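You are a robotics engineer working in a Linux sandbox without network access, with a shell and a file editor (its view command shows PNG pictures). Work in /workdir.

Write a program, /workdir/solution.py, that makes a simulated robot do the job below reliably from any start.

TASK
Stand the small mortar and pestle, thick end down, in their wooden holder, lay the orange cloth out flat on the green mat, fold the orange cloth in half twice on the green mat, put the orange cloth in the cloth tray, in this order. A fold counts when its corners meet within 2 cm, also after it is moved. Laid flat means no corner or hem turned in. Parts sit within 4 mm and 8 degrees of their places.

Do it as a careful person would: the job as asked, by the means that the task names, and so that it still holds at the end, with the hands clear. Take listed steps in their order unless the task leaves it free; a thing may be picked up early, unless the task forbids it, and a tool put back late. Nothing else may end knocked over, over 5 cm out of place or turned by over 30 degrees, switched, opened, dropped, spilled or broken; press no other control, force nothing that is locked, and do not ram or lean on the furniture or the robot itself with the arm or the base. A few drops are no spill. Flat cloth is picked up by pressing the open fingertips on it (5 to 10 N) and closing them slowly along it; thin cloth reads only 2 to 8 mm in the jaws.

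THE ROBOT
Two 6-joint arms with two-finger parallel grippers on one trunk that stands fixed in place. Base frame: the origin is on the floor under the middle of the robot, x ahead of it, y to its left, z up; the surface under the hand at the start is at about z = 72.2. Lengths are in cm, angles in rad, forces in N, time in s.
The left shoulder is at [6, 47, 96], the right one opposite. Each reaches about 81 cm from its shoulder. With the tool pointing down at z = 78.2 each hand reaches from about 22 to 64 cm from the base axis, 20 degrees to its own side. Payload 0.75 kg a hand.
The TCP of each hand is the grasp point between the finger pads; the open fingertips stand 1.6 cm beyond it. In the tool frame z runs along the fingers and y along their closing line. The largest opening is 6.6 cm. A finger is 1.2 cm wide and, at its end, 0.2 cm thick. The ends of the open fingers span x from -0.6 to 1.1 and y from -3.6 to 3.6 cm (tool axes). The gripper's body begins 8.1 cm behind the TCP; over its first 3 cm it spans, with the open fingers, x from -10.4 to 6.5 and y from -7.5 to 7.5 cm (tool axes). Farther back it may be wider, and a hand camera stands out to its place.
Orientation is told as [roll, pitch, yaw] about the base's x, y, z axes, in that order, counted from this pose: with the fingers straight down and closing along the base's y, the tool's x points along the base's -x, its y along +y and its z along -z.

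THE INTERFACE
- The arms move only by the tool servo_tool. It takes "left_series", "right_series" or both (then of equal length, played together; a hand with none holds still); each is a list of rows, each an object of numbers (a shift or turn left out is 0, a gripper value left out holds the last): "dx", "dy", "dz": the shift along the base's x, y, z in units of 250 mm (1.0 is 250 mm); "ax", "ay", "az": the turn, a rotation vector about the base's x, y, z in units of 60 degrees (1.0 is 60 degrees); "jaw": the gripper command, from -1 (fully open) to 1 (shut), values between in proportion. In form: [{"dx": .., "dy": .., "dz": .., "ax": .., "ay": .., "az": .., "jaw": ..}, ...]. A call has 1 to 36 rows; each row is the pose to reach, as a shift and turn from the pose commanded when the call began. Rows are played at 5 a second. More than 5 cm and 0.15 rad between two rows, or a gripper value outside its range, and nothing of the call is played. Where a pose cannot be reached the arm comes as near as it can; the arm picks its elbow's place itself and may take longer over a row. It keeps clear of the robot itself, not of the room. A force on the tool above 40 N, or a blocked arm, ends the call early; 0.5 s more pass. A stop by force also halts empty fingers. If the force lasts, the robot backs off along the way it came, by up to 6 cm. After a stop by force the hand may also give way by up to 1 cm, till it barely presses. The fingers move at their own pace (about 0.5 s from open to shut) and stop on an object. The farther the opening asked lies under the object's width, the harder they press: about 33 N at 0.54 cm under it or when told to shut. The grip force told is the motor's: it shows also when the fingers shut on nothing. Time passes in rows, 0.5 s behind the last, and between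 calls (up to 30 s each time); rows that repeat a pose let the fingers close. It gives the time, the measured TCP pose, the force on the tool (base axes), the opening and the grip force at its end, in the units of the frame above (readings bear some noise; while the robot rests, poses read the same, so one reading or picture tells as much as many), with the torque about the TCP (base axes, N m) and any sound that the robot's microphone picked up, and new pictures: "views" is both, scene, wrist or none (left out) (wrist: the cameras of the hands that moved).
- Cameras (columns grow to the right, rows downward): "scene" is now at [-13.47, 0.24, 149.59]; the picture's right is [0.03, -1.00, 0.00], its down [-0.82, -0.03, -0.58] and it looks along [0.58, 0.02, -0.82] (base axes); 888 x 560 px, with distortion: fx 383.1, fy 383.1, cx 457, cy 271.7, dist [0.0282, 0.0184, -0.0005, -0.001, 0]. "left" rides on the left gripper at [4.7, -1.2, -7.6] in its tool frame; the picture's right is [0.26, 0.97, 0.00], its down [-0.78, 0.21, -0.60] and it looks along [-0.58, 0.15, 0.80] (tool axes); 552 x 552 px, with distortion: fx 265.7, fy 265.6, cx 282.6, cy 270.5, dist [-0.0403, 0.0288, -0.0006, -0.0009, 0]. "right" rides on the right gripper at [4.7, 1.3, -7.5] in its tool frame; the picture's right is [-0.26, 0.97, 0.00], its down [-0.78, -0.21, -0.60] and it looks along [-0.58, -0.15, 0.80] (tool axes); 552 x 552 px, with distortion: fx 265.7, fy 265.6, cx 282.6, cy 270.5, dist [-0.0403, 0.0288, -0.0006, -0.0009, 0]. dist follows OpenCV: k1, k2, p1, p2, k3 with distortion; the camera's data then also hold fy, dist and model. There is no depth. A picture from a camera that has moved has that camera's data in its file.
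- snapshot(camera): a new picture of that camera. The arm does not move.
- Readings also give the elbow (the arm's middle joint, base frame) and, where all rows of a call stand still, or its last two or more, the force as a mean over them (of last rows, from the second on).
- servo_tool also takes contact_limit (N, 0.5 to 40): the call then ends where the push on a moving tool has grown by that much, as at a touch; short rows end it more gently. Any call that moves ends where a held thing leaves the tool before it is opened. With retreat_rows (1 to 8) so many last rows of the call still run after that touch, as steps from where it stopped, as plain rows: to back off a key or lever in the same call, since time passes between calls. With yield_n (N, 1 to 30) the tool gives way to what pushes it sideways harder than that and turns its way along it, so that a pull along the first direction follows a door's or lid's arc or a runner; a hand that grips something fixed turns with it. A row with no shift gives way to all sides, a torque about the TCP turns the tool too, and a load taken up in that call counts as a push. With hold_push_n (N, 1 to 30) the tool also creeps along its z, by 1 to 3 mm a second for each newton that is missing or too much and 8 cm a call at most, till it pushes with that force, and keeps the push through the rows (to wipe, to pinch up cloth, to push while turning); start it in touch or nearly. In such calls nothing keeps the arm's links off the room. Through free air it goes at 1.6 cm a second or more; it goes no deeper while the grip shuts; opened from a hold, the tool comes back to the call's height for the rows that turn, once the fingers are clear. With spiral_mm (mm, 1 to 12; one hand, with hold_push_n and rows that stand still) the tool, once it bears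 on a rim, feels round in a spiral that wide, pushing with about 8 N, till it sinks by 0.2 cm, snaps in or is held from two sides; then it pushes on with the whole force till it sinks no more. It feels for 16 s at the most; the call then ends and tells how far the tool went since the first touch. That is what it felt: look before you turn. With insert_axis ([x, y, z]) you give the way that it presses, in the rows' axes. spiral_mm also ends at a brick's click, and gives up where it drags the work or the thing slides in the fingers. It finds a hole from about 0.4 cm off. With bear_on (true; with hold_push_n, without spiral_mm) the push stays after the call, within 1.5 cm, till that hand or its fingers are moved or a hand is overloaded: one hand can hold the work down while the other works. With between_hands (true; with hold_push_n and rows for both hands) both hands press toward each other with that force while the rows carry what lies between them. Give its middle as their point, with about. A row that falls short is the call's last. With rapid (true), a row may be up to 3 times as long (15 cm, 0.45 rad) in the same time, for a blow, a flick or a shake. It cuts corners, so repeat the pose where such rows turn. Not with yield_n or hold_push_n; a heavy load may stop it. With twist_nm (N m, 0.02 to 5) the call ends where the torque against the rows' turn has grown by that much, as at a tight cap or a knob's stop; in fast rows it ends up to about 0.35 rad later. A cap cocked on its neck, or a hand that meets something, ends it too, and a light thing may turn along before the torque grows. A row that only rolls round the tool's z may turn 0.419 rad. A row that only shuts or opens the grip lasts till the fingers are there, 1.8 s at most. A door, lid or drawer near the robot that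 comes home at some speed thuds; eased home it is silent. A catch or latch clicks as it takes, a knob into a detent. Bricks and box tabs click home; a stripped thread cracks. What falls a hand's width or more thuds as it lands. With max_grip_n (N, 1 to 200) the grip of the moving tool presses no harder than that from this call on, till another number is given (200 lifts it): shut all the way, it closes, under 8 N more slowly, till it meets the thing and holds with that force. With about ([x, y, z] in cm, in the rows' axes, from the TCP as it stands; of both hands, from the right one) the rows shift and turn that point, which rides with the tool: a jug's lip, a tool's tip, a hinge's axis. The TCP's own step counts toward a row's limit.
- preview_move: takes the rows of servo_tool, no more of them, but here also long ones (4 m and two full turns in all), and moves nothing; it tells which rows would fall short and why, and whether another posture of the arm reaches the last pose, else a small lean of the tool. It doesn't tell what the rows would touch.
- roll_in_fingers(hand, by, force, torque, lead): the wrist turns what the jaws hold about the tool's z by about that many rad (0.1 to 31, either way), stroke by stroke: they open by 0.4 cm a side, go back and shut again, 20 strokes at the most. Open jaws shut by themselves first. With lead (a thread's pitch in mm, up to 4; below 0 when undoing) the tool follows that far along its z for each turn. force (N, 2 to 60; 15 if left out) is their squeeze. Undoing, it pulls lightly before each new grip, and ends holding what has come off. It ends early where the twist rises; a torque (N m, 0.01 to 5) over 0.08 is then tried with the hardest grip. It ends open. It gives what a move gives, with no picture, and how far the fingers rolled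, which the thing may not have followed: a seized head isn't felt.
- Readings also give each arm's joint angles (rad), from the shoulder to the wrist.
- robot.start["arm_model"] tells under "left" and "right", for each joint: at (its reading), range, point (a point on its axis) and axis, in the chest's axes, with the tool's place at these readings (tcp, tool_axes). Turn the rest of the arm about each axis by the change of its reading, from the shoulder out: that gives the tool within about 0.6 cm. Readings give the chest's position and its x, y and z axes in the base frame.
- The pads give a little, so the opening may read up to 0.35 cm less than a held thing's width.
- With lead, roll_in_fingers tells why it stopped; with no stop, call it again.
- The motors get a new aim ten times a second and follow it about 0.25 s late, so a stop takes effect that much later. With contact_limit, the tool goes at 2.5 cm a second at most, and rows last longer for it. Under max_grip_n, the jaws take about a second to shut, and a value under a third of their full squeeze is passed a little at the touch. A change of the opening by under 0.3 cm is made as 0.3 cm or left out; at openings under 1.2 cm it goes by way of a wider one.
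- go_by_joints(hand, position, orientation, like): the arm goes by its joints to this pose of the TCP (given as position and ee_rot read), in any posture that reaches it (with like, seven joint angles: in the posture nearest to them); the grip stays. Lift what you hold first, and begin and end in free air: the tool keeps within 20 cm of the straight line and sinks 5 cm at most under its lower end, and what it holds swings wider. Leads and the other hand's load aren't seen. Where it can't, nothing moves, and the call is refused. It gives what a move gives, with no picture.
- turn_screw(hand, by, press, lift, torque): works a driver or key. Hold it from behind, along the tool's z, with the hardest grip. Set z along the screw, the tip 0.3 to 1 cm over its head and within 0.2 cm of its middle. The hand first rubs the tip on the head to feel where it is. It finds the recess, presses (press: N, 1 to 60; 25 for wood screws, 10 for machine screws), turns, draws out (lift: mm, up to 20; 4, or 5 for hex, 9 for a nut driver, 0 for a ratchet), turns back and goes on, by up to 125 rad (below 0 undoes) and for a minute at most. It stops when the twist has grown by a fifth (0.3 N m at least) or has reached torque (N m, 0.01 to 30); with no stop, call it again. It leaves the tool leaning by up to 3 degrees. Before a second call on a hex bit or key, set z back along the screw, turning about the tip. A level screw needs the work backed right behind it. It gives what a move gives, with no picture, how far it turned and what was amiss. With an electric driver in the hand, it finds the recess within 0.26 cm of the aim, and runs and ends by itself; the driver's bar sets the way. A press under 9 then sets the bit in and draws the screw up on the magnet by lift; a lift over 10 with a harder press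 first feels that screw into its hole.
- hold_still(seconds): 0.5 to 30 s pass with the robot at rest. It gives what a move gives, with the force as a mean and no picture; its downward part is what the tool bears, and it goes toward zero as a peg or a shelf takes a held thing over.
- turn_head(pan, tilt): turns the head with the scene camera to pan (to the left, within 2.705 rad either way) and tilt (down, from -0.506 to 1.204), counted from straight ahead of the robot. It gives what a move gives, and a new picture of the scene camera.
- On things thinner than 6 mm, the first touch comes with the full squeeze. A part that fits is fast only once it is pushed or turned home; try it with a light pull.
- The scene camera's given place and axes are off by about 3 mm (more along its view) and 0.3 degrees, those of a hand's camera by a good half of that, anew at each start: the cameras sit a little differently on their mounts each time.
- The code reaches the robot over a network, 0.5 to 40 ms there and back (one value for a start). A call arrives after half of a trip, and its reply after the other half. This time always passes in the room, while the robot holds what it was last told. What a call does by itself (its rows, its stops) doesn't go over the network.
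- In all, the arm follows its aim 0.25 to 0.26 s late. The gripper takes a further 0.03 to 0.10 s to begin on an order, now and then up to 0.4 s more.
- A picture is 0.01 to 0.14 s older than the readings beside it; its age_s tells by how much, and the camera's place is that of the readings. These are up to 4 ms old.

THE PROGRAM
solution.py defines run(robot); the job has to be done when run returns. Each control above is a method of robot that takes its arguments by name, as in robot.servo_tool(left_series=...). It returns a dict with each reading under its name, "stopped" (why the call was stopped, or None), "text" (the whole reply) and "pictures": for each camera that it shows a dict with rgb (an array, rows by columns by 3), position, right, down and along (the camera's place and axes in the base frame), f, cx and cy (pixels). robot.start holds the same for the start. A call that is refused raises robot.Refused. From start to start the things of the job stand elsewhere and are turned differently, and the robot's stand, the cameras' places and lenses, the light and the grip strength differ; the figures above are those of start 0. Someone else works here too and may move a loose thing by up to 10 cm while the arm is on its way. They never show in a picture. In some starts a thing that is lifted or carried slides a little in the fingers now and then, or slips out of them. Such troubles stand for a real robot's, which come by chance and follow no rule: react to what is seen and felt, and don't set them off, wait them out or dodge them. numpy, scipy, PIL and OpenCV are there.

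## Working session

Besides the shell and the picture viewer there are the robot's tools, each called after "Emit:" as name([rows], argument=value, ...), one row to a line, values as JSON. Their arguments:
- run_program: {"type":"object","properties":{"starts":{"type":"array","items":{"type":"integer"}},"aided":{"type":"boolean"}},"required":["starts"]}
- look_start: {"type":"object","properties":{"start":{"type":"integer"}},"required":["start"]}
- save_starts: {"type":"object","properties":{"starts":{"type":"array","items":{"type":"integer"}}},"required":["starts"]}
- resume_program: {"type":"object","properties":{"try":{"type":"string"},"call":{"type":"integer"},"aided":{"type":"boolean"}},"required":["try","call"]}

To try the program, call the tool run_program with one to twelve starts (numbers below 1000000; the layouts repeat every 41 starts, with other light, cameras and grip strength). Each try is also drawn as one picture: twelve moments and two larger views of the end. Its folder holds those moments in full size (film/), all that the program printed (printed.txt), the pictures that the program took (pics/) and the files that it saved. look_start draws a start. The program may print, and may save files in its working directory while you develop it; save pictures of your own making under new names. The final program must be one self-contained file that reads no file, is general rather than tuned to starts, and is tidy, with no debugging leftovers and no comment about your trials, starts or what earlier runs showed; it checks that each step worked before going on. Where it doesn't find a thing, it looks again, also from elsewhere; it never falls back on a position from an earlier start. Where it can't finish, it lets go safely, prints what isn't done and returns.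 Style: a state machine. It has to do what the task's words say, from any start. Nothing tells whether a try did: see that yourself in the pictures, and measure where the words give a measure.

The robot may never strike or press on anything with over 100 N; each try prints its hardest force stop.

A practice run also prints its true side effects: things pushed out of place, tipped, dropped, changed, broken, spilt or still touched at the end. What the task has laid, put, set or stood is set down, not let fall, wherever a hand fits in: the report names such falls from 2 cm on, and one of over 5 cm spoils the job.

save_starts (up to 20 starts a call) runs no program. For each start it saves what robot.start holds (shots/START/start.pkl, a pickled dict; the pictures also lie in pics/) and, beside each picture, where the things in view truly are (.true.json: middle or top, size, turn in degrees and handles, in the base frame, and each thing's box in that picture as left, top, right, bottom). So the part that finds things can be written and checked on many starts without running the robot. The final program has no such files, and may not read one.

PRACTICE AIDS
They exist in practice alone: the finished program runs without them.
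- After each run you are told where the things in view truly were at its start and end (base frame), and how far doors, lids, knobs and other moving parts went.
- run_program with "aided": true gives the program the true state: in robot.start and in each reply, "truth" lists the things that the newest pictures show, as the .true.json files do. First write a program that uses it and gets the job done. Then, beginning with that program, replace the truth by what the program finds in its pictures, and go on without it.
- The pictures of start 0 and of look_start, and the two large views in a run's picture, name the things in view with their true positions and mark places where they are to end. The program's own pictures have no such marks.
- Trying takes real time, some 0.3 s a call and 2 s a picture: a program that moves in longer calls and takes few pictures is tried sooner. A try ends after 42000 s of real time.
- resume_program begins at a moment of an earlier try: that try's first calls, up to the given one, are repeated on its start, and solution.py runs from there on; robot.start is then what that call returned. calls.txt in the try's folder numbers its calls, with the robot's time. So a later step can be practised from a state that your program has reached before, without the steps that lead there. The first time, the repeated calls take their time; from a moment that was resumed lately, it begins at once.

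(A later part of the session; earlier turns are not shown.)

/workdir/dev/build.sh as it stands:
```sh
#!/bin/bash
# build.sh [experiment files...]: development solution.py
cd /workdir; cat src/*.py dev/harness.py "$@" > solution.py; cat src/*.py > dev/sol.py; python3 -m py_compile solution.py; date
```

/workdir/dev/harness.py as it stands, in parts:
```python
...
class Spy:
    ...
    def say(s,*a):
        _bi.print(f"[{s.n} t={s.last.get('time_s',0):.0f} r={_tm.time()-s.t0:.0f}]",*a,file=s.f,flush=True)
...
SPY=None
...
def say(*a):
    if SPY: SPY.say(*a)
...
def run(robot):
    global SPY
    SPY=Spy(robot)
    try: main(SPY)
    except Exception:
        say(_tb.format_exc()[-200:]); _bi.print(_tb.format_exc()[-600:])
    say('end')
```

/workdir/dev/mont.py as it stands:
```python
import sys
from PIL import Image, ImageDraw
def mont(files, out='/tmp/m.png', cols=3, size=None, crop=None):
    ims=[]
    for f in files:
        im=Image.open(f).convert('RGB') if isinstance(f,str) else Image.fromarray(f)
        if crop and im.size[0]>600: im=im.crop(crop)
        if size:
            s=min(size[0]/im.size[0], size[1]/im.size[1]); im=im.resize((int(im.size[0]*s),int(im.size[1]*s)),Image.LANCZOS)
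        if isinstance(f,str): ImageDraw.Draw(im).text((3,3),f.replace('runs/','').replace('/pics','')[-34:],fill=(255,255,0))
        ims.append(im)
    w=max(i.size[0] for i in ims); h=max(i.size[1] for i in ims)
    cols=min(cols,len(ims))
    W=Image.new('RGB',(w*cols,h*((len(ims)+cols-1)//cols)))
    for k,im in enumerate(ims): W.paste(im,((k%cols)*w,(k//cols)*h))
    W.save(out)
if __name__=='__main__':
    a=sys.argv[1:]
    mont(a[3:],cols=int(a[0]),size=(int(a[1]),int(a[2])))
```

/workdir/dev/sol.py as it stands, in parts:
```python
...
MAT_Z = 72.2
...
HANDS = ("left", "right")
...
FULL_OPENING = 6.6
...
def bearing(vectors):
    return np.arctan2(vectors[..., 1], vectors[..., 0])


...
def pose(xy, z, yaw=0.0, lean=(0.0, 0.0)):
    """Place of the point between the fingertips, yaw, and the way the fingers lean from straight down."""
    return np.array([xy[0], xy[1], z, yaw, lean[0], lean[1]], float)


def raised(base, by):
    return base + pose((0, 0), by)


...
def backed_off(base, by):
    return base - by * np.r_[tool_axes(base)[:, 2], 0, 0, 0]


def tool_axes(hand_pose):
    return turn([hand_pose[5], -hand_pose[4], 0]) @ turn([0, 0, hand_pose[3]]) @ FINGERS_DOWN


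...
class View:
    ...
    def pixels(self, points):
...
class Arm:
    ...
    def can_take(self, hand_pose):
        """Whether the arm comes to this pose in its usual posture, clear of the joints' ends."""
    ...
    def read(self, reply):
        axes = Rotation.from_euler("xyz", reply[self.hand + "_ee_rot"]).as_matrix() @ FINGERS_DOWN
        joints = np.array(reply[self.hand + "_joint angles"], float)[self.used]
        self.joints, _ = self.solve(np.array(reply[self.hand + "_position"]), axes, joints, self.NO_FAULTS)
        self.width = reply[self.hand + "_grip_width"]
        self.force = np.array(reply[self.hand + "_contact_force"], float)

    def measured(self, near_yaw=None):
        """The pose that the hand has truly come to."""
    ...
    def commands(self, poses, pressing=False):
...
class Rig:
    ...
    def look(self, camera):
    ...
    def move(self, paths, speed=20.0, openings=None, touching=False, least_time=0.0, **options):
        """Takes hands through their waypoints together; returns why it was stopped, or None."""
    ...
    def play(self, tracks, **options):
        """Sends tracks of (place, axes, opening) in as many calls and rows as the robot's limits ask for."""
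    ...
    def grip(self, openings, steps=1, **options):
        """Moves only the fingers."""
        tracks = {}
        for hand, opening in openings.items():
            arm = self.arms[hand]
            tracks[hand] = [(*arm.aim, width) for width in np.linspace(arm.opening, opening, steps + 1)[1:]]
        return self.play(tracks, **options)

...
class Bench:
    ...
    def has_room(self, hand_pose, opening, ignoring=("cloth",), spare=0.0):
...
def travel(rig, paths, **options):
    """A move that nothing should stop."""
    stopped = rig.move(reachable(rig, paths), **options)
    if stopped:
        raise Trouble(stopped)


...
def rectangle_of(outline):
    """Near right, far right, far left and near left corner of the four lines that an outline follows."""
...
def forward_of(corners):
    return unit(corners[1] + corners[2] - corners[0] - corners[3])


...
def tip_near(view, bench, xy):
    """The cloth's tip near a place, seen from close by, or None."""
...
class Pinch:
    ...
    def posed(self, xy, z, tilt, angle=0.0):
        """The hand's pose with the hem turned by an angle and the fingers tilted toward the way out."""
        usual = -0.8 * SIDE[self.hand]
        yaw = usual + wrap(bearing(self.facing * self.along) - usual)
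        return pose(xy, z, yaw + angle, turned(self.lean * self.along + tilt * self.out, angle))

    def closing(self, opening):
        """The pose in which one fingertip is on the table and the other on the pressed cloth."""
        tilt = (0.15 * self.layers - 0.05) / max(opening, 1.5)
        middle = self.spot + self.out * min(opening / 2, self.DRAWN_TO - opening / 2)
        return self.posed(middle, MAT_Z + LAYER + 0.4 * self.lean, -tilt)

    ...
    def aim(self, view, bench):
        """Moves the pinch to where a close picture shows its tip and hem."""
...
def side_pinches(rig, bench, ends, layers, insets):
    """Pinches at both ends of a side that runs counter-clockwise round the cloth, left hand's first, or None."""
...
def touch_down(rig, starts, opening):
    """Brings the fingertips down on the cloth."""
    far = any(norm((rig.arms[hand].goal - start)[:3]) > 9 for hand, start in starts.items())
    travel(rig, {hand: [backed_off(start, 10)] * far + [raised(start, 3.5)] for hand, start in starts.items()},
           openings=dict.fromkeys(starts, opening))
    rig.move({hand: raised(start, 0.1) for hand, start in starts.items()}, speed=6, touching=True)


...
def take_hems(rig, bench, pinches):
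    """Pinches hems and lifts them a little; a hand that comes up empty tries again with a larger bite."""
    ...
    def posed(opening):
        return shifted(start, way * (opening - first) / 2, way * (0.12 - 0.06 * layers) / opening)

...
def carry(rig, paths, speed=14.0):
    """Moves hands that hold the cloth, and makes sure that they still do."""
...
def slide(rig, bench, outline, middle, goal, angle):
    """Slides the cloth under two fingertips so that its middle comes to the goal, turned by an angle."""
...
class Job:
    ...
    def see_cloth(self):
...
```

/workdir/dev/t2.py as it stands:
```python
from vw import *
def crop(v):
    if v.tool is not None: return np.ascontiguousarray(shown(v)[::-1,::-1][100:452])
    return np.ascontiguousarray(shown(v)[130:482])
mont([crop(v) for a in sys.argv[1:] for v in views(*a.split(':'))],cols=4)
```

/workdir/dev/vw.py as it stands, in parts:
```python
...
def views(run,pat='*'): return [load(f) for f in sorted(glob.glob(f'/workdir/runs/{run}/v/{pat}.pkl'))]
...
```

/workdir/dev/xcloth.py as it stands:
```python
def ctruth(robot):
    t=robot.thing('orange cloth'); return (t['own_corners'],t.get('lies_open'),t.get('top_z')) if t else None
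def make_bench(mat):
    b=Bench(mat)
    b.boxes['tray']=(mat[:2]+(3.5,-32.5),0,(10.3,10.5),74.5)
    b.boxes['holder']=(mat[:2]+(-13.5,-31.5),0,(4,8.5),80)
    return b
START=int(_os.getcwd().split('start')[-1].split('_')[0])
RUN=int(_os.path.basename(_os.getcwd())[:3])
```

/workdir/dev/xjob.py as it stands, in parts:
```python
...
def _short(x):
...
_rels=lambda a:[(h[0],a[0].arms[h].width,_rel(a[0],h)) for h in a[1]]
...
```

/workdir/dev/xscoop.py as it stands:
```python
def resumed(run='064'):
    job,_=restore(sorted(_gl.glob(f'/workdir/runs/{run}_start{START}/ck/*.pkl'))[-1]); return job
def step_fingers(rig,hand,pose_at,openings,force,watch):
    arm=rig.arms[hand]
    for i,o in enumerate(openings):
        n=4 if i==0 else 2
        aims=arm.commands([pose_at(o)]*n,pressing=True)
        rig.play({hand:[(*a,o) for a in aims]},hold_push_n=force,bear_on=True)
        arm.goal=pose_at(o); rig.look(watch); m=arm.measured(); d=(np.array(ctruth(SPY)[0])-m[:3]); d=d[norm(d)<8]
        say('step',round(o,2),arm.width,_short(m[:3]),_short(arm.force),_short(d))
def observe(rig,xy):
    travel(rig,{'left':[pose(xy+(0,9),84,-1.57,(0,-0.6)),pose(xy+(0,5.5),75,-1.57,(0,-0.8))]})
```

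View /tmp/m.png

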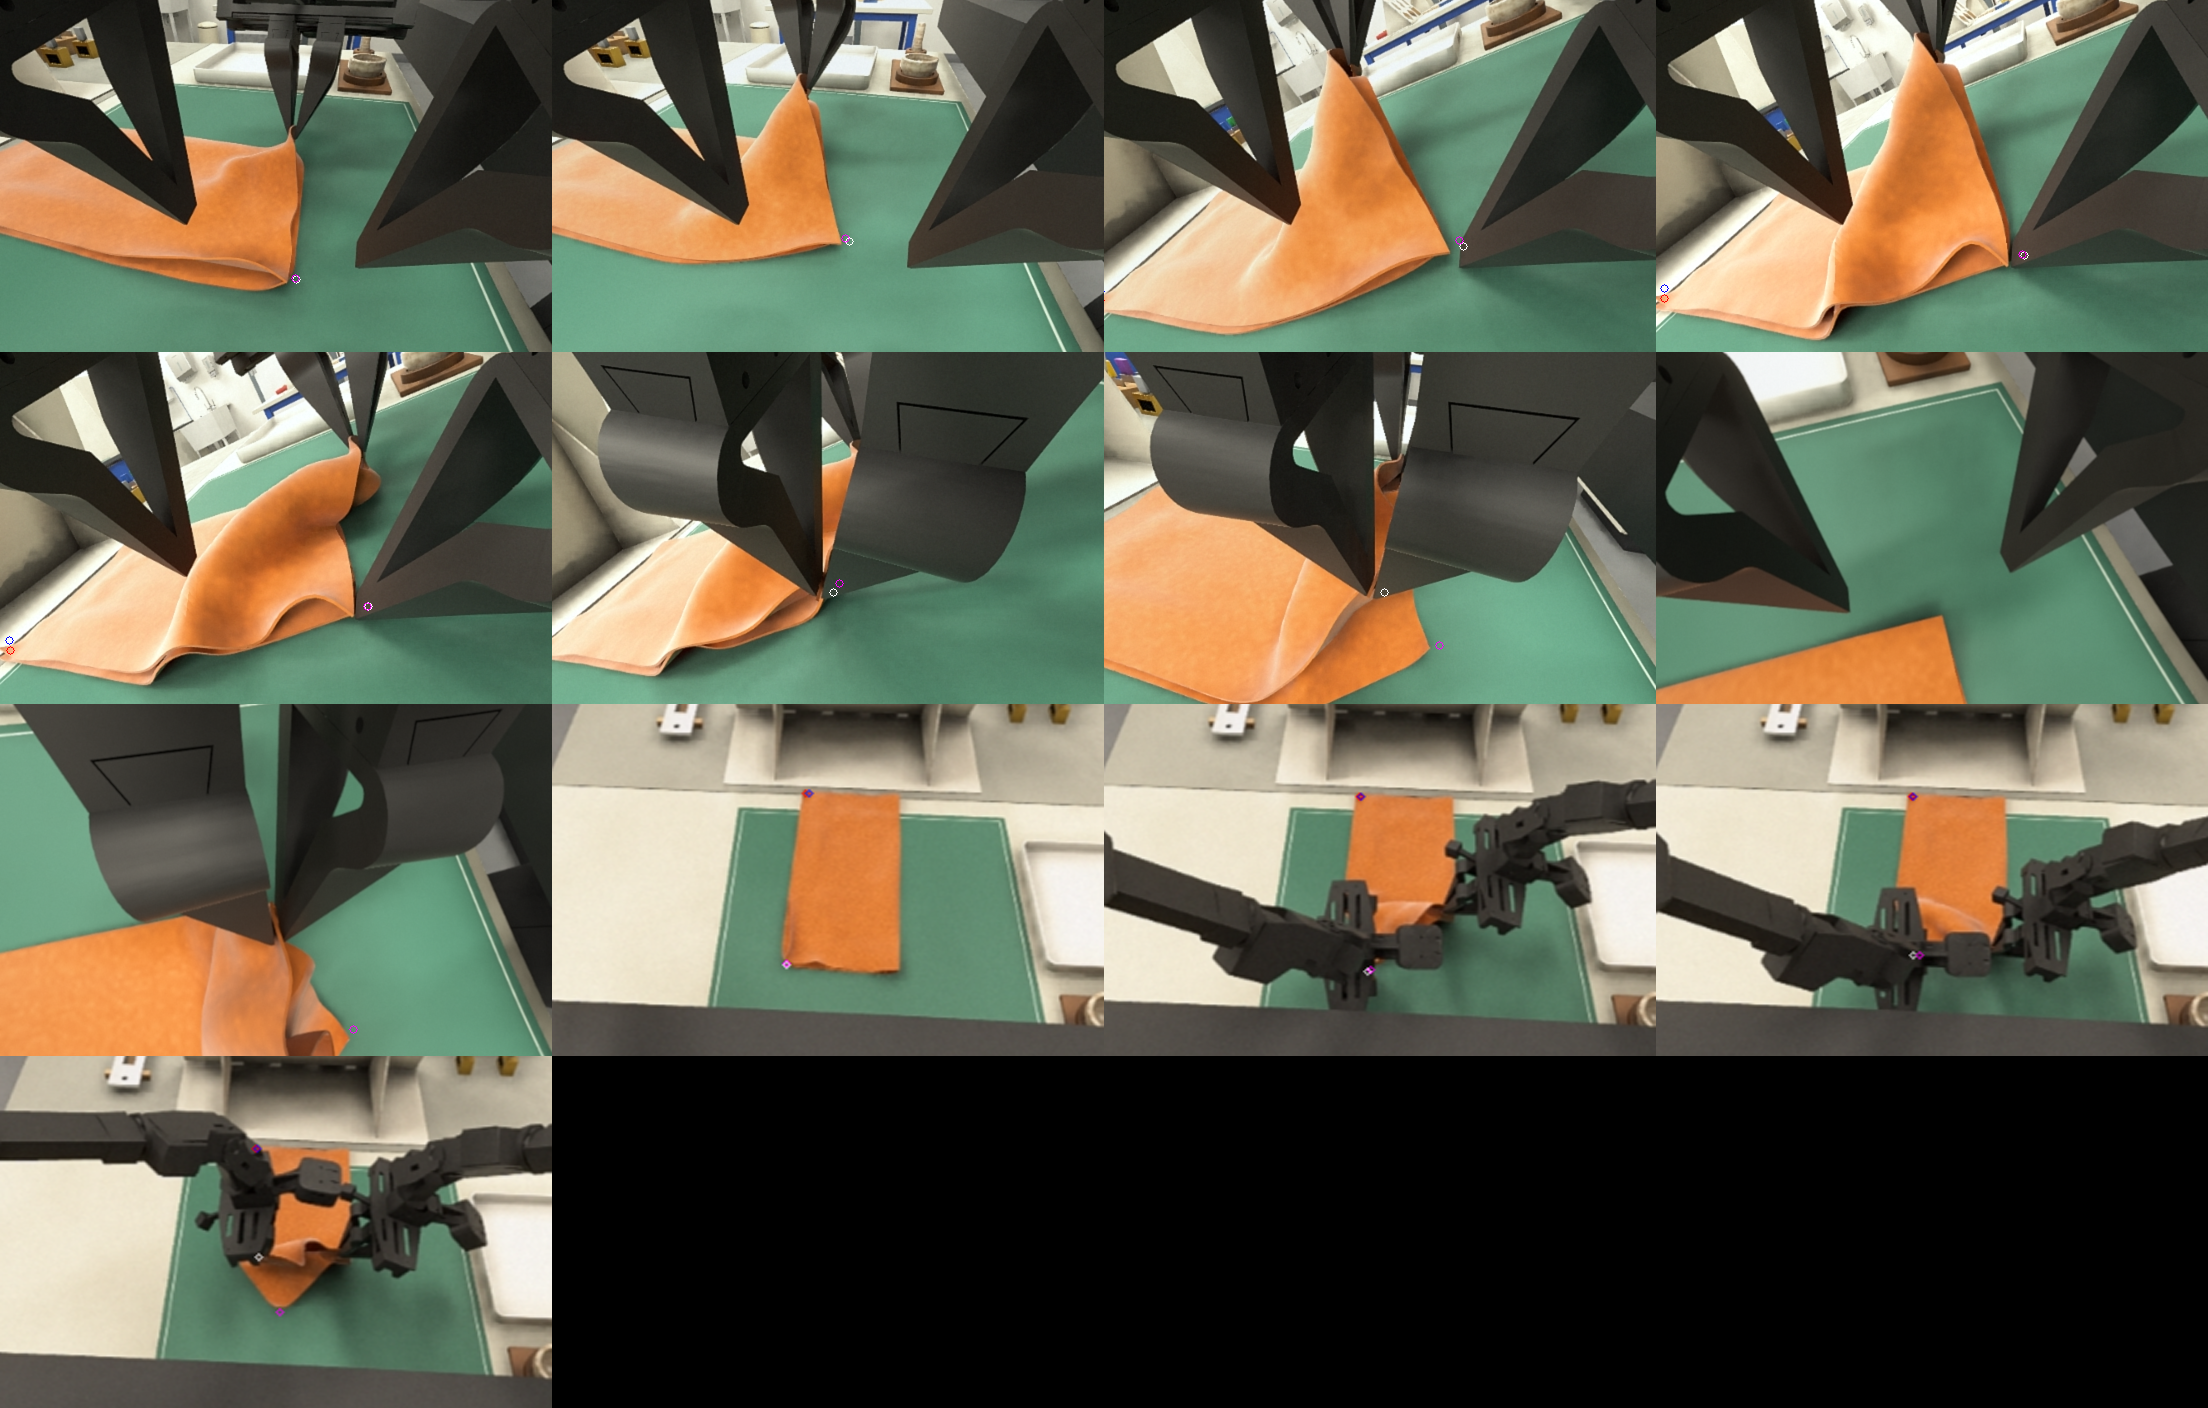

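```bash
cd /workdir; cat > dev/e31.py <<'E'
def stage(p,opening,tilt):
    inner=np.r_[p.spot+p.out*min(0,p.DRAWN_TO-opening)*0,MAT_Z+p.layers*0.15+0.4*p.lean]
    q=p.posed(inner[:2],inner[2],tilt); y=tool_axes(q)[:,1]; y=y*np.sign(y[:2]@p.out)
    q[:3]+=y*opening/2
    return q
def main(robot):
    job=resumed(); rig,bench=job.rig,job.bench
    c=rectangle_of(job.see_cloth())
    l,p=side_pinches(rig,bench,c[[3,0]],2,[2,2]); p.hem=p.hem+5*p.along; h='right'; arm=rig.arms[h]
    hover=backed_off(p.closing(p.opening),7); travel(rig,{h:[raised(hover,5),hover]}); p.aim(rig.look(h),bench)
    xy=l.tip; travel(rig,{'left':[pose(xy+(-1.5,12),84,-1.3,(0.15,-0.6)),pose(xy+(-1.5,1.5),74.8,-1.3,(0.2,-0.8))]})
    touch_down(rig,{h:p.closing(p.opening)},p.opening)
    def go(rows):
        aims=arm.commands([q for q,o in rows],pressing=True)
        r=rig.play({h:[(*a,o) for a,(q,o) in zip(aims,rows)]},hold_push_n=5,bear_on=True); arm.goal=rows[-1][0]
        rig.look('left'); say(r,arm.width,_short(arm.measured()-arm.goal),_short(arm.force))
    go([(p.closing(o),o) for o in (3.3,3.3,3.3,2.9,2.5,2.1,2.1)])
    go([(stage(p,2.1,t),2.1) for t in np.linspace(-0.12,0.35,6)])
    go([(stage(p,1.8,t),1.8) for t in np.linspace(0.35,0.75,6)])
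    go([(stage(p,2.8,0.75),2.8)]*2+[(stage(p,2.8,t),2.8) for t in np.linspace(0.75,-0.09,9)])
    go([(stage(p,o,-0.25/o),o) for o in (2.8,2.4,2.0,1.6,1.6)])
    go([(stage(p,o,-0.17),o) for o in (1.2,0.8,0.4,0,0,0)])
    carry(rig,{h:raised(arm.goal,2.5)}); rig.look('left'); say(arm.width)
    carry(rig,{h:arm.goal+pose((2,0),3)}); rig.look('left'); say(arm.width,ctruth(SPY))
E
cat dev/side.py; dev/build.sh dev/xcloth.py dev/xjob.py dev/xscoop.py dev/e31.py
```

```text
# side.py cols run:pat : crops round the other hand's fingertips, upright
from vw import *
ims=[]
for v in [v for a in sys.argv[2:] for v in views(*a.split(':'))]:
    h='right' if 'left' in v.name else 'left'; p=v.hands[h][0][:3].copy(); p[2]=min(p[2],74)+0.8
    c=v.pixels(p); u=v.pixels(p+(0,0,1))-c; M=cv2.getRotationMatrix2D(tuple(map(float,c)),float(np.degrees(np.arctan2(u[0],-u[1]))),2.2); M[:,2]+=np.array([170,110])-c
    im=cv2.warpAffine(v.rgb,M,(340,220),flags=cv2.INTER_CUBIC); im=(255*(im/255.)**0.7).astype(np.uint8); cv2.putText(im,v.name+' w%.2f'%v.hands[h][1],(2,12),0,0.45,(255,255,0),1); ims.append(im)
mont(ims,cols=int(sys.argv[1]))
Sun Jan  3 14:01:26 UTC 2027
```

Emit:
resume_program(try="064_start46", call=236, aided=true)

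```text
start 46: the program ran to its end; ended at 348 s after 22 calls; force stops 0; side effects: mc cloth is still touched; picture: runs/076_start46/film.png
truly, at the start (base frame, cm): small cream mortar middle [25.4, 21.0, 73.7], turned -96.0 degrees; small cream pestle middle [25.1, 28.3, 75.5], turned -97.0 degrees; orange cloth middle [40.5, 25.7, 73.9], its own corners [[45.3, 21.0, 72.3], [36.0, 20.7, 72.1], [41.4, 18.0, 77.3], [47.0, 36.7, 72.1]], 27% lying open; green mat top [36.5, -7.0, 72.2], turned -90.0 degrees; cloth tray top [40.0, -39.5, 72.4], turned -90.0 degrees
truly, at the end (base frame, cm): small cream mortar middle [22.6, -34.6, 74.5], turned -93.0 degrees; small cream pestle middle [22.5, -43.7, 76.3], turned -95.0 degrees; orange cloth middle [42.2, -3.2, 73.0], its own corners [[58.7, 2.5, 72.6], [57.6, 2.1, 73.4], [27.5, 3.7, 76.8], [27.7, 4.2, 73.4]], 48% lying open; green mat top [36.5, -7.0, 72.2], turned -90.0 degrees; cloth tray top [40.0, -39.5, 72.4], turned -90.0 degrees; wooden mortar holder middle [22.6, -38.8, 73.7], turned -90.0 degrees; cloth tray middle [40.0, -39.5, 73.2], turned -90.0 degrees; leaflet middle [71.1, -4.0, 85.3], turned 90.0 degrees
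```

```bash
cd /workdir/dev; cat ../runs/076*/log.txt | cut -c1-220 | grep -v carry | tail -n +3; cat > t4.py <<'E'
from vw import *
at=eval(sys.argv[2]); r=int(sys.argv[3])
mont([np.ascontiguousarray(cv2.resize(cv2.getRectSubPix(v.rgb,(2*r,int(1.5*r)),tuple(map(float,v.pixels(at)))),(440,330),interpolation=cv2.INTER_CUBIC)[::-1,::-1]) for v in views(*sys.argv[1].split(':'))],cols=4)
E
python3 t4.py '076*:*left' 30,-1,74 80
```

```text
[3 t=328 r=5]   tip_near   [29.1, -9.97] -> [28.85, -10.19] 
[8 t=337 r=22] None 2.11 [0.74, 0.09, 0.04, -0.01, 0.0, -0.0] [1.1, -1.5, 11.9]
[10 t=338 r=31] None 2.09 [0.35, 0.37, 0.06, -0.0, 0.01, 0.01] [-5.3, -7.8, 11.4]
[12 t=340 r=39] None 1.75 [0.19, 0.39, 0.13, -0.0, 0.01, 0.01] [-7.6, -8.4, 10.5]
[14 t=343 r=53] None 2.74 [0.27, 0.64, 0.05, -0.01, -0.01, 0.01] [2.7, 4.3, 7.9]
[16 t=344 r=60] None 1.6 [-0.14, 0.95, 0.09, 0.0, -0.0, 0.01] [0.2, 2.0, 12.1]
[18 t=346 r=68] None 0.18 [-0.6, 1.03, 0.0, 0.01, -0.0, 0.02] [-5.9, -4.6, 10.4]
[20 t=347 r=73] 0.18
[22 t=348 r=79] 0.18 ([[58.7, 2.5, 72.6], [57.6, 2.1, 73.4], [27.5, 3.7, 76.9], [27.7, 4.2, 73.4]], 0.48, 80.2)
[22 t=348 r=79] end
```

View /tmp/m.png

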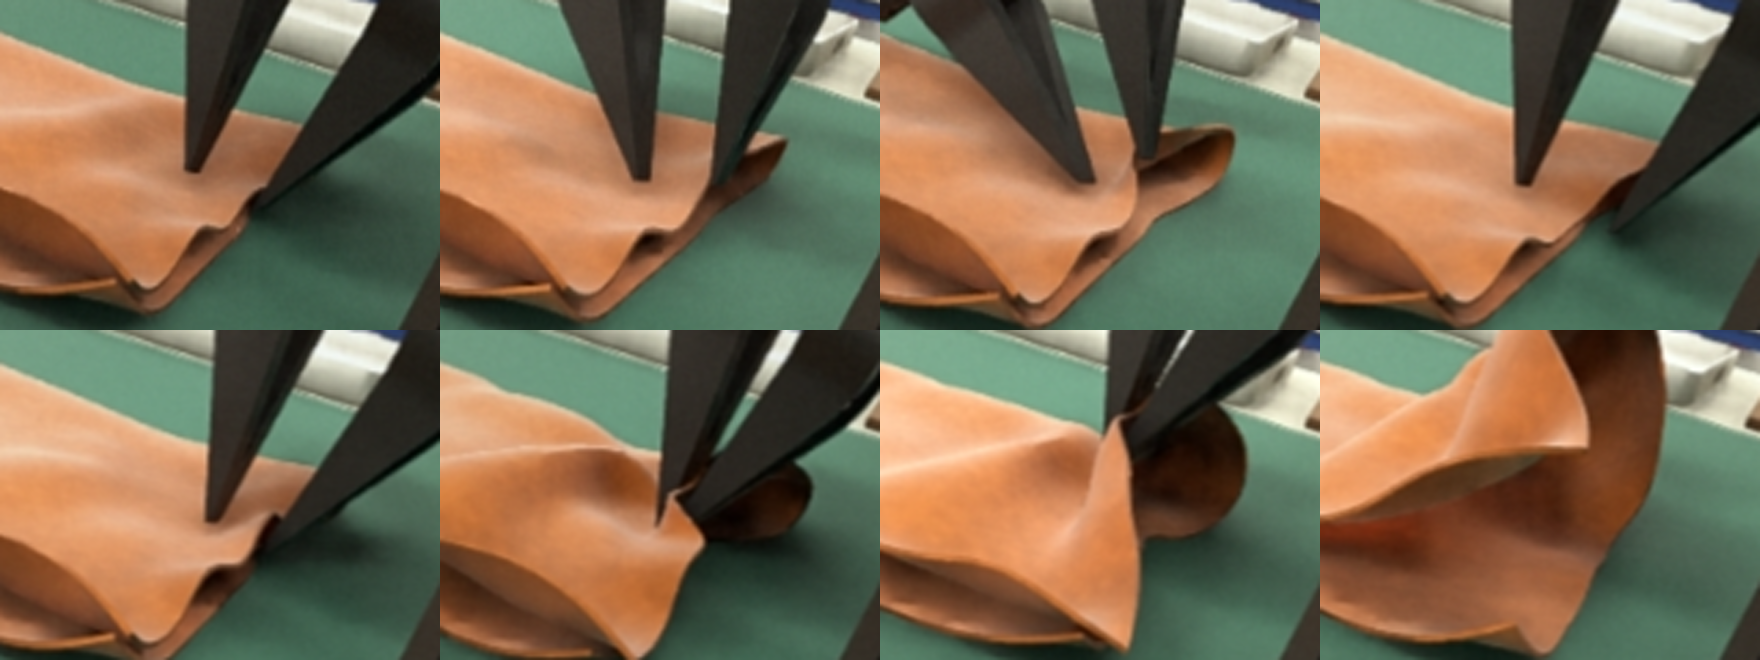

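```bash
cd /workdir; cat > dev/e30.py <<'E'
def slip_under(rig,bench,lifter,pinch,tilt=0.55):
    def at(xy,height,opening=FULL_OPENING):
        p=pinch.posed(xy,MAT_Z+height,-tilt)
        y=tool_axes(p)[:,1]; p[:3]+=y*np.sign(y[2])*opening/2
        return p
    def lifted(ahead,aside,height): return lifter.posed(lifter.spot-ahead*lifter.out+aside*lifter.along,MAT_Z+height,0.0)
    h=pinch.hand; lifter.lean=0.45
    top=lifted(3,2.0,7)
    carry(rig,{lifter.hand:[lifted(1,0.5,4.5),top]},speed=8)
    hover=backed_off(pinch.closing(pinch.opening),7)
    travel(rig,{h:[raised(hover,5),hover]},openings={h:FULL_OPENING})
    tip=tip_near(rig.look(h),bench,pinch.tip); say(ctruth(SPY))
    edge=tip+0.3*(top[:2]-tip); f=-pinch.out
    say('room',bench.has_room(at(edge-f,0.6),6.6),rig.arms[h].can_take(at(edge-f,0.6)),_short(edge))
    travel(rig,{h:[at(edge-f-pinch.along,5),at(edge-f,2.5),at(edge-f,0.6)]},speed=8); rig.look(h); rig.look('scene')
    rig.move({h:at(edge+1.8*f,0.6)},speed=5); rig.look(h); say(ctruth(SPY))
    carry(rig,{lifter.hand:[lifted(1.5,0.6,4.5),lifted(1,0.2,2.5)]},speed=8); rig.look(h); say(ctruth(SPY))
    pinch.hem=edge+0.2*f
    rig.move({h:at(edge+1.5*f,0.8,0)},openings={h:0.0},least_time=2); rig.grip({h:0.0},steps=2); rig.look(h); rig.look('scene')
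    say(_rels([rig,HANDS]),ctruth(SPY))
def main(robot):
    job=resumed(); rig,bench=job.rig,job.bench
    c=rectangle_of(job.see_cloth())
    l,p=side_pinches(rig,bench,c[[3,0]],2,[2.8,1.5])
    p.facing,p.lean=-1,0.26; l.facing,l.lean=1,0.25
    take_hems(rig,bench,[p])
    slip_under(rig,bench,p,l)
    carry(rig,{q.hand:q.posed(q.hem-6*q.out,MAT_Z+8,0) for q in (l,p)},speed=8); rig.look('left'); rig.look('right'); rig.look('scene'); say(_rels([rig,HANDS]),ctruth(SPY))
E
dev/build.sh dev/xcloth.py dev/xjob.py dev/xscoop.py dev/e30.py; head -3 runs/071_start60/calls.txt; grep -n -i "snapshot" runs/071_start60/calls.txt | tail -32 | head -14 | cut -c1-80
```

```text
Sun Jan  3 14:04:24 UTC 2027
1 3.4 s servo_tool
2 4.6 s turn_head
3 4.7 s snapshot
183:183 227.4 s snapshot
185:185 232.0 s snapshot
196:196 260.4 s snapshot
202:202 274.6 s snapshot
204:204 278.3 s snapshot
205:205 278.4 s snapshot
215:215 306.4 s snapshot
216:216 306.5 s snapshot
218:218 310.1 s snapshot
219:219 310.1 s snapshot
228:228 329.8 s snapshot
229:229 329.9 s snapshot
231:231 332.9 s snapshot
232:232 333.0 s snapshot
```

Emit:
resume_program(try="064_start46", call=236, aided=true)

```text
start 46: the program ran to its end; ended at 352 s after 25 calls; force stops 0; side effects: mc cloth is still touched; picture: runs/077_start46/film.png
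truly, at the start (base frame, cm): small cream mortar middle [25.4, 21.0, 73.7], turned -96.0 degrees; small cream pestle middle [25.1, 28.3, 75.5], turned -97.0 degrees; orange cloth middle [40.5, 25.7, 73.9], its own corners [[45.3, 21.0, 72.3], [36.0, 20.7, 72.1], [41.4, 18.0, 77.3], [47.0, 36.7, 72.1]], 27% lying open; green mat top [36.5, -7.0, 72.2], turned -90.0 degrees; cloth tray top [40.0, -39.5, 72.4], turned -90.0 degrees
truly, at the end (base frame, cm): small cream mortar middle [22.6, -34.6, 74.5], turned -93.0 degrees; small cream pestle middle [22.5, -43.7, 76.3], turned -95.0 degrees; orange cloth middle [44.5, -3.0, 74.2], its own corners [[59.3, 3.9, 72.5], [58.7, 3.5, 73.3], [37.0, 3.7, 82.9], [36.5, 3.6, 82.3]], 40% lying open; green mat top [36.5, -7.0, 72.2], turned -90.0 degrees; cloth tray top [40.0, -39.5, 72.4], turned -90.0 degrees; cloth tray middle [40.0, -39.5, 73.2], turned -90.0 degrees; wooden mortar holder middle [22.6, -38.8, 73.7], turned -90.0 degrees; leaflet middle [71.1, -4.0, 85.3], turned 90.0 degrees
```

```bash
cd /workdir/dev; cat ../runs/077*/log.txt | cut -c1-220 | grep -v carry | tail -n +3; python3 t2.py '077*:*left' '077*:02*scene'
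```

```text
[3 t=328 r=5]   tip_near   [29.1, -9.97] -> [28.85, -9.81] 
[6 t=334 r=23]   work_fingers  0.0 5.0 -> None ([('r', 0.76, None)], [2.6])
[7 t=335 r=29]   take_hems   [('P', 'r', [30.19, -8.04], [-1.0, 0.02], 0.26, -1)] -> None 
[10 t=341 r=53]   tip_near   [29.46, 5.74] -> [28.69, 3.71] 
[10 t=341 r=53] ([[60.0, 3.4, 72.5], [59.3, 3.1, 73.3], [28.4, 4.1, 73.6], [28.5, 3.9, 73.4]], 0.45, 80.5)
[10 t=341 r=53] room True True [30.05, 0.77]
[15 t=345 r=74] ([[60.0, 3.4, 72.5], [59.3, 3.1, 73.3], [28.9, 4.8, 74.2], [29.3, 4.6, 73.7]], 0.45, 80.5)
[17 t=346 r=83] ([[60.0, 3.4, 72.5], [59.3, 3.1, 73.3], [29.4, 4.5, 75.4], [29.9, 4.6, 74.7]], 0.47, 76.4)
[21 t=350 r=100] [('l', 0.22, (3, [2.9, -0.6, -3.7])), ('r', 0.27, None)] ([[59.9, 3.5, 72.5], [59.2, 3.1, 73.3], [29.5, 4.6, 75.5], [29.8, 4.5, 74.9]], 0.47, 76.3)
[25 t=352 r=114] [('l', 0.21, (3, [2.4, 0.5, -3.1])), ('r', 0.27, None)] ([[59.3, 3.9, 72.5], [58.7, 3.5, 73.3], [37.0, 3.7, 82.9], [36.5, 3.6, 82.3]], 0.4, 82.9)
[25 t=352 r=114] end
```

View /tmp/m.png

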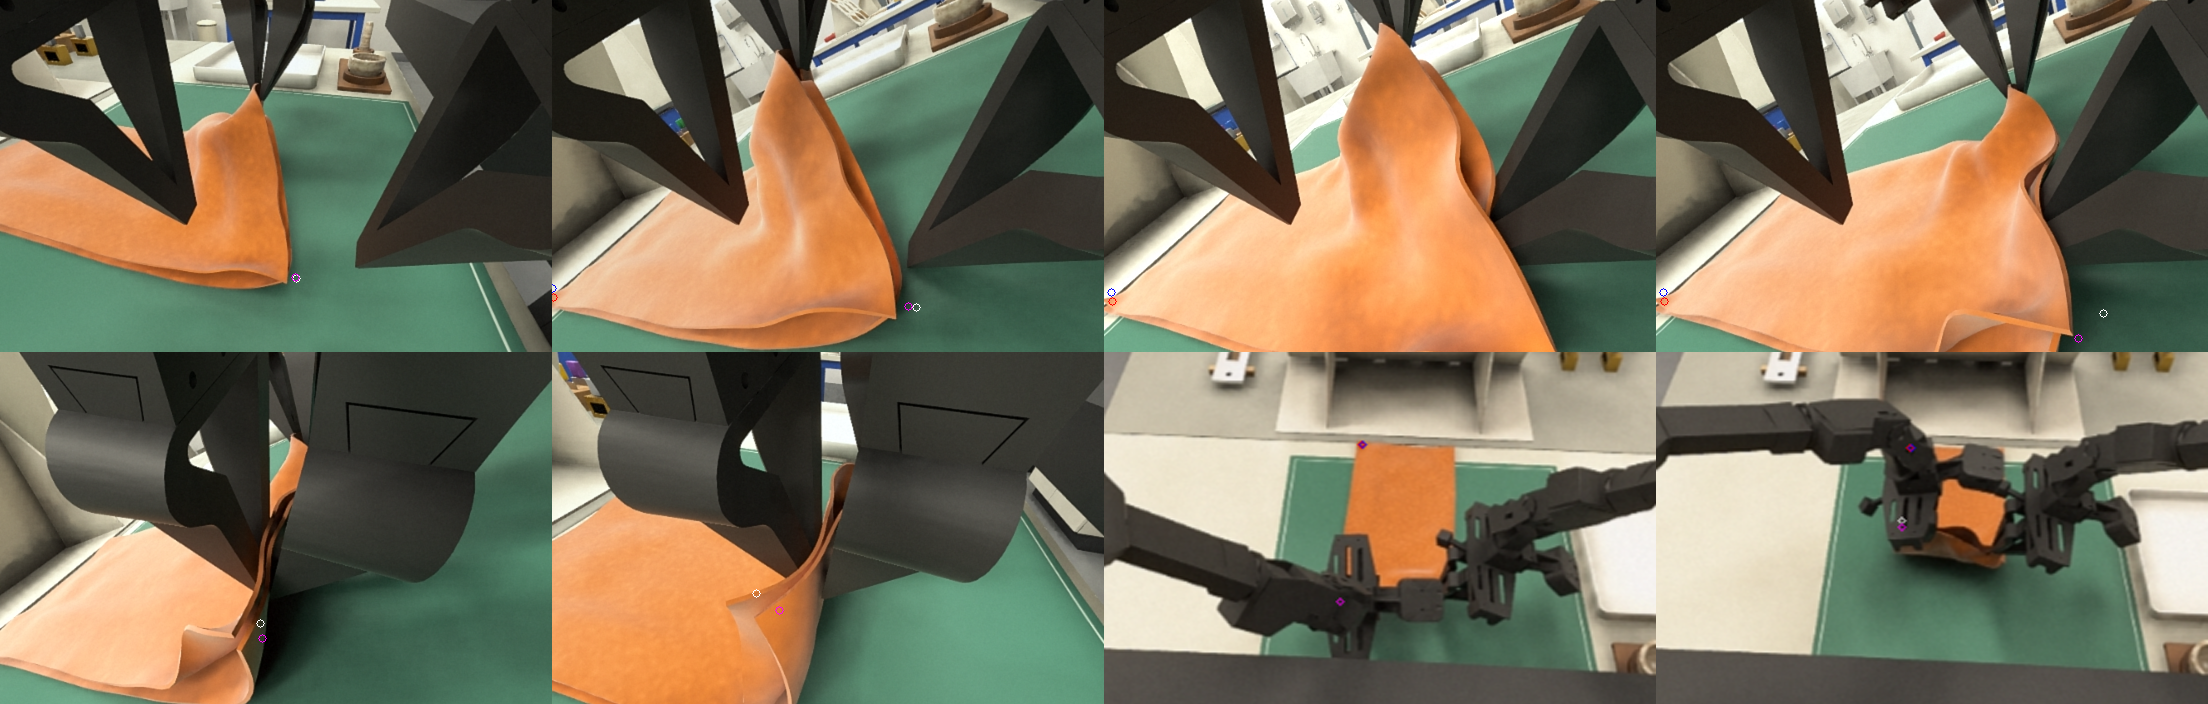

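Emit:
resume_program(try="071_start60", call=244, aided=true)

```text
start 60: the program ran to its end; ended at 384 s after 22 calls; force stops 0; side effects: mc cloth is still touched; picture: runs/078_start60/film.png
truly, at the start (base frame, cm): small cream mortar middle [31.7, 38.6, 73.7], turned -101.0 degrees; small cream pestle middle [24.6, 43.0, 75.5], turned 28.0 degrees; orange cloth middle [49.9, 42.3, 74.0], its own corners [[54.8, 37.2, 72.1], [45.3, 35.6, 72.1], [49.2, 44.4, 76.5], [55.6, 54.3, 72.1]], 24% lying open; green mat top [41.5, 8.0, 72.2], turned -90.0 degrees; cloth tray top [45.0, -24.5, 72.4], turned -90.0 degrees; wooden mortar holder middle [28.0, -23.5, 73.7], turned -90.0 degrees; cloth tray middle [45.0, -24.5, 73.2], turned -90.0 degrees
truly, at the end (base frame, cm): small cream mortar middle [28.1, -19.4, 74.5], turned -100.0 degrees; small cream pestle middle [28.1, -28.5, 76.3], turned 24.0 degrees; orange cloth middle [43.9, 3.7, 73.3], its own corners [[59.0, 10.4, 73.0], [29.0, 9.0, 75.4], [28.4, 9.7, 73.2], [59.4, 11.2, 72.3]], 46% lying open; green mat top [41.5, 8.0, 72.2], turned -90.0 degrees; cloth tray top [45.0, -24.5, 72.4], turned -90.0 degrees; wooden mortar holder middle [28.1, -23.7, 73.7], turned -90.0 degrees; cloth tray middle [45.0, -24.5, 73.2], turned -90.0 degrees; leaflet middle [76.1, 11.0, 85.3], turned 90.0 degrees
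 line 1982, in main
    carry(rig,{q.hand:q.posed(q.hem-6*q.out,MAT_Z+8,0) for q in (l,p)},speed=8); rig.look('left'); rig.look('right'); rig.look('scene'); say(_rels([rig,HANDS]),ctruth(SPY))
    ~~~~~^^^^^^^^^^^^^^^^^^^^^^^^^^^^^^^^^^^^^^^^^^^^^^^^^^^^^^^^^^^^^^^^^^^^^^
  File "solution.py", line 1910, in g
    r=f(*a,**k); say(' ',name,*[_short(x) for x in a if not isinstance(x,dict)],'->',_short(r),after(a) if after else ''); return r
  File "solution.py", line 1345, in carry
    raise Trouble("the cloth slipped out of the fingers")
<run_path>.Trouble: the cloth slipped out of the fingers
```

```bash
cd /workdir/dev; cat ../runs/078*/log.txt | cut -c1-220 | grep -v carry | tail -n +3; python3 t2.py '078*:*left' '078*:02*scene'
```

```text
[3 t=359 r=5]   tip_near   [27.61, -3.53] -> [27.21, -3.1] 
[6 t=365 r=16]   work_fingers  0.0 5.0 -> None ([('r', 0.21, None)], [2.6])
[7 t=366 r=20]   take_hems   [('P', 'r', [28.51, -1.31], [-1.0, 0.0], 0.26, -1)] -> None 
[10 t=372 r=36]   tip_near   [27.63, 12.41] -> [27.47, 12.11] 
[10 t=372 r=36] ([[59.0, 10.4, 73.0], [29.4, 10.5, 75.1], [28.5, 12.0, 72.3], [59.4, 11.2, 72.3]], 0.46, 80.6)
[10 t=372 r=36] room False True [28.69, 8.68]
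[15 t=376 r=49] ([[59.0, 10.4, 73.0], [29.9, 10.1, 73.3], [30.5, 11.8, 72.3], [59.4, 11.2, 72.3]], 0.45, 80.6)
[17 t=378 r=55] ([[59.0, 10.4, 73.0], [29.9, 10.1, 73.3], [30.5, 11.8, 72.3], [59.4, 11.2, 72.3]], 0.47, 76.0)
[21 t=381 r=66] [('l', 0.0, (1, [1.3, -0.8, -2.1])), ('r', 0.21, None)] ([[59.0, 10.4, 73.0], [28.5, 10.4, 73.9], [29.1, 12.1, 72.3], [59.4, 11.2, 72.3]], 0.49, 76.0)
[22 t=384 r=73] rt(r),after(a) if after else ''); return r
    raise Trouble("the cloth slipped out of the fingers")
<run_path>.Trouble: the cloth slipped out of the fingers

[22 t=384 r=73] end
```

View /tmp/m.png

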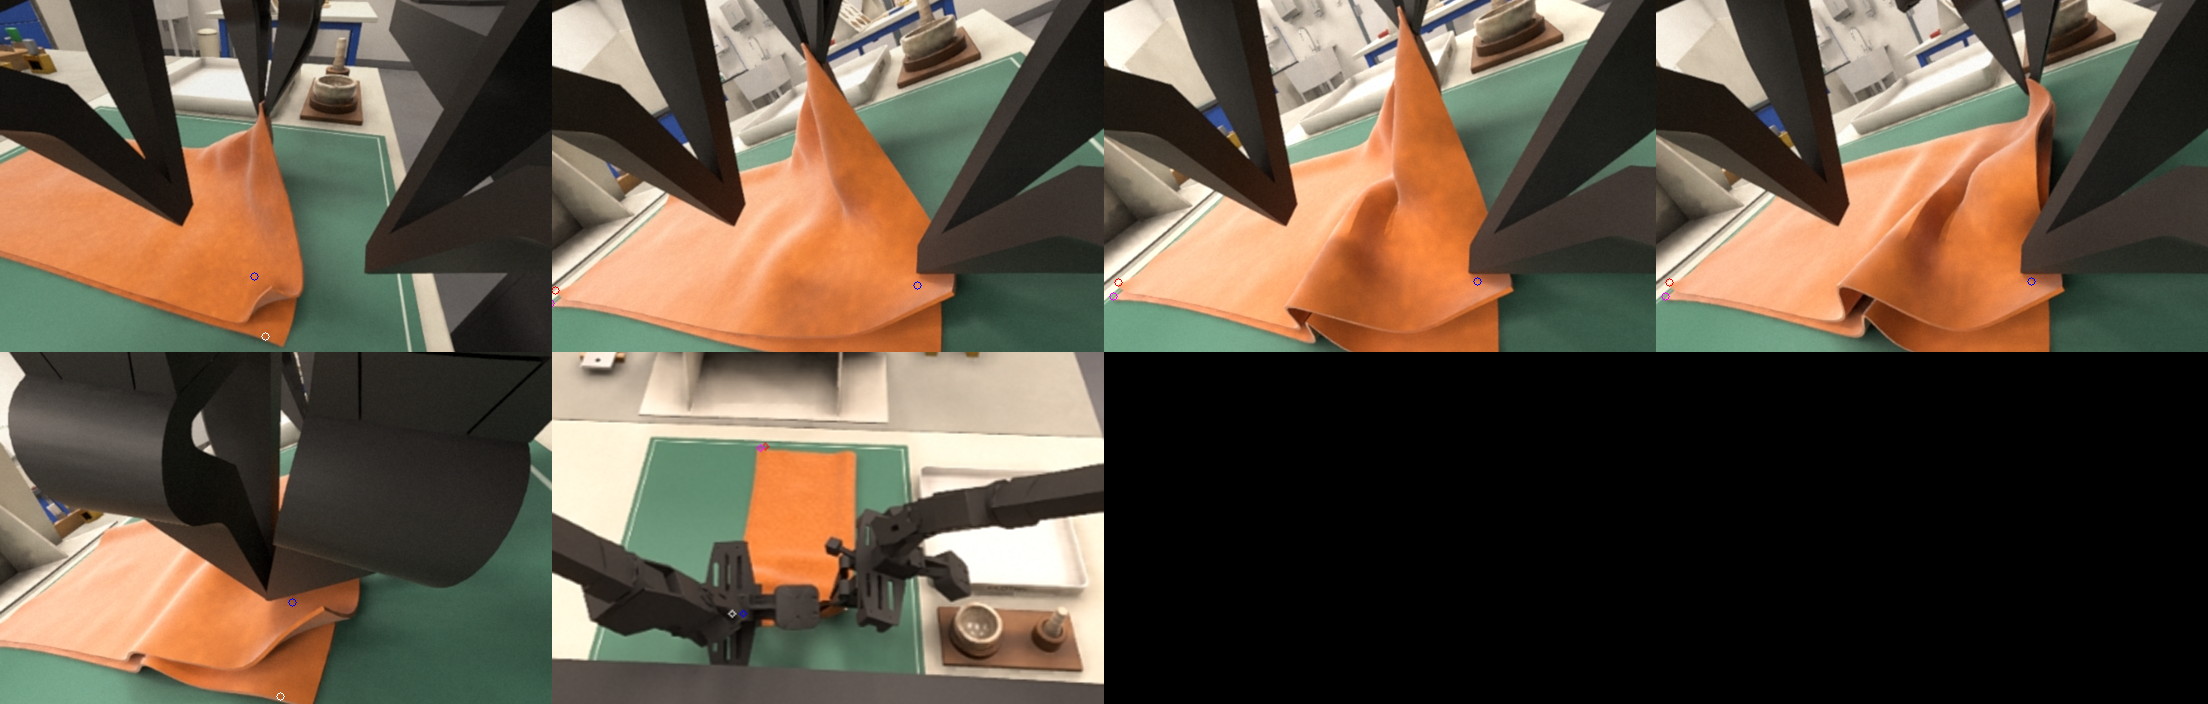

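```bash
cd /workdir; python3 - <<'E'
import re
s=open('/workdir/dev/e30.py').read()
a=s.index("    top=lifted(3,2.0,7)"); b=s.index("    rig.move({h:at(edge+1.8*f")
s=s[:a]+'''    hover=backed_off(pinch.closing(pinch.opening),7); f=-pinch.out
    carry(rig,{lifter.hand:lifted(0.5,0,2.8)},speed=8)
    travel(rig,{h:[raised(hover,5),hover]},openings={h:FULL_OPENING})
    pinch.aim(rig.look(h),bench); tip=pinch.tip
    for height in np.arange(5,12.6,1.25):
        top=lifted(height*0.7-1,0,height); carry(rig,{lifter.hand:top},speed=8)
        tip=tip_near(rig.look(h),bench,tip); say(height,ctruth(SPY))
        if (tip-pinch.tip)@pinch.along>1.3: break
    edge=tip+0.33*(top[:2]-tip); down=edge-f*((edge-tip)@f+1.0)
    say('room',bench.has_room(at(down,0.6),6.6),rig.arms[h].can_take(at(down,0.6)),_short(edge))
    travel(rig,{h:[at(down-pinch.along,5),at(down,2.5),at(down,0.6)]},speed=8); rig.look(h); rig.look('scene')
'''+s[b:]
s=s.replace("    pinch.hem=edge+0.2*f\n","    pinch.hem=pinch.tip+4.2*pinch.along+1.2*f\n")
s=s.replace("    l,p=side","    if c[0,0]<28.5: slide(rig,bench,job.outline,c.mean(0),np.array([45.2,0]),-bearing(forward_of(c))); c=rectangle_of(job.see_cloth())\n    l,p=side")
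open('/workdir/dev/e30.py','w').write(s)
E
sed -i 's/format_exc()\[-600:\]/format_exc()[-90:]/; s/format_exc()\[-200:\]/format_exc()[-900:]/' dev/harness.py; dev/build.sh dev/xcloth.py dev/xjob.py dev/xscoop.py dev/e30.py
```

```text
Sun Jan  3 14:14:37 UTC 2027
```

Emit:
resume_program(try="071_start60", call=244, aided=true)

```text
start 60: the program ran to its end; ended at 403 s after 35 calls; force stops 0; side effects: mc cloth is still touched; picture: runs/079_start60/film.png
truly, at the start (base frame, cm): small cream mortar middle [31.7, 38.6, 73.7], turned -101.0 degrees; small cream pestle middle [24.6, 43.0, 75.5], turned 28.0 degrees; orange cloth middle [49.9, 42.3, 74.0], its own corners [[54.8, 37.2, 72.1], [45.3, 35.6, 72.1], [49.2, 44.4, 76.5], [55.6, 54.3, 72.1]], 24% lying open; green mat top [41.5, 8.0, 72.2], turned -90.0 degrees; cloth tray top [45.0, -24.5, 72.4], turned -90.0 degrees; wooden mortar holder middle [28.0, -23.5, 73.7], turned -90.0 degrees; cloth tray middle [45.0, -24.5, 73.2], turned -90.0 degrees
truly, at the end (base frame, cm): small cream mortar middle [28.1, -19.4, 74.5], turned -100.0 degrees; small cream pestle middle [28.1, -28.5, 76.3], turned 24.0 degrees; orange cloth middle [45.6, 1.1, 74.4], its own corners [[60.6, 6.4, 73.0], [38.4, 8.0, 83.5], [37.4, 8.7, 83.4], [61.0, 7.1, 72.3]], 39% lying open; green mat top [41.5, 8.0, 72.2], turned -90.0 degrees; wooden mortar holder middle [28.1, -23.7, 73.7], turned -90.0 degrees; cloth tray middle [45.0, -24.5, 73.2], turned -90.0 degrees; leaflet middle [76.1, 11.0, 85.3], turned 90.0 degrees
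```

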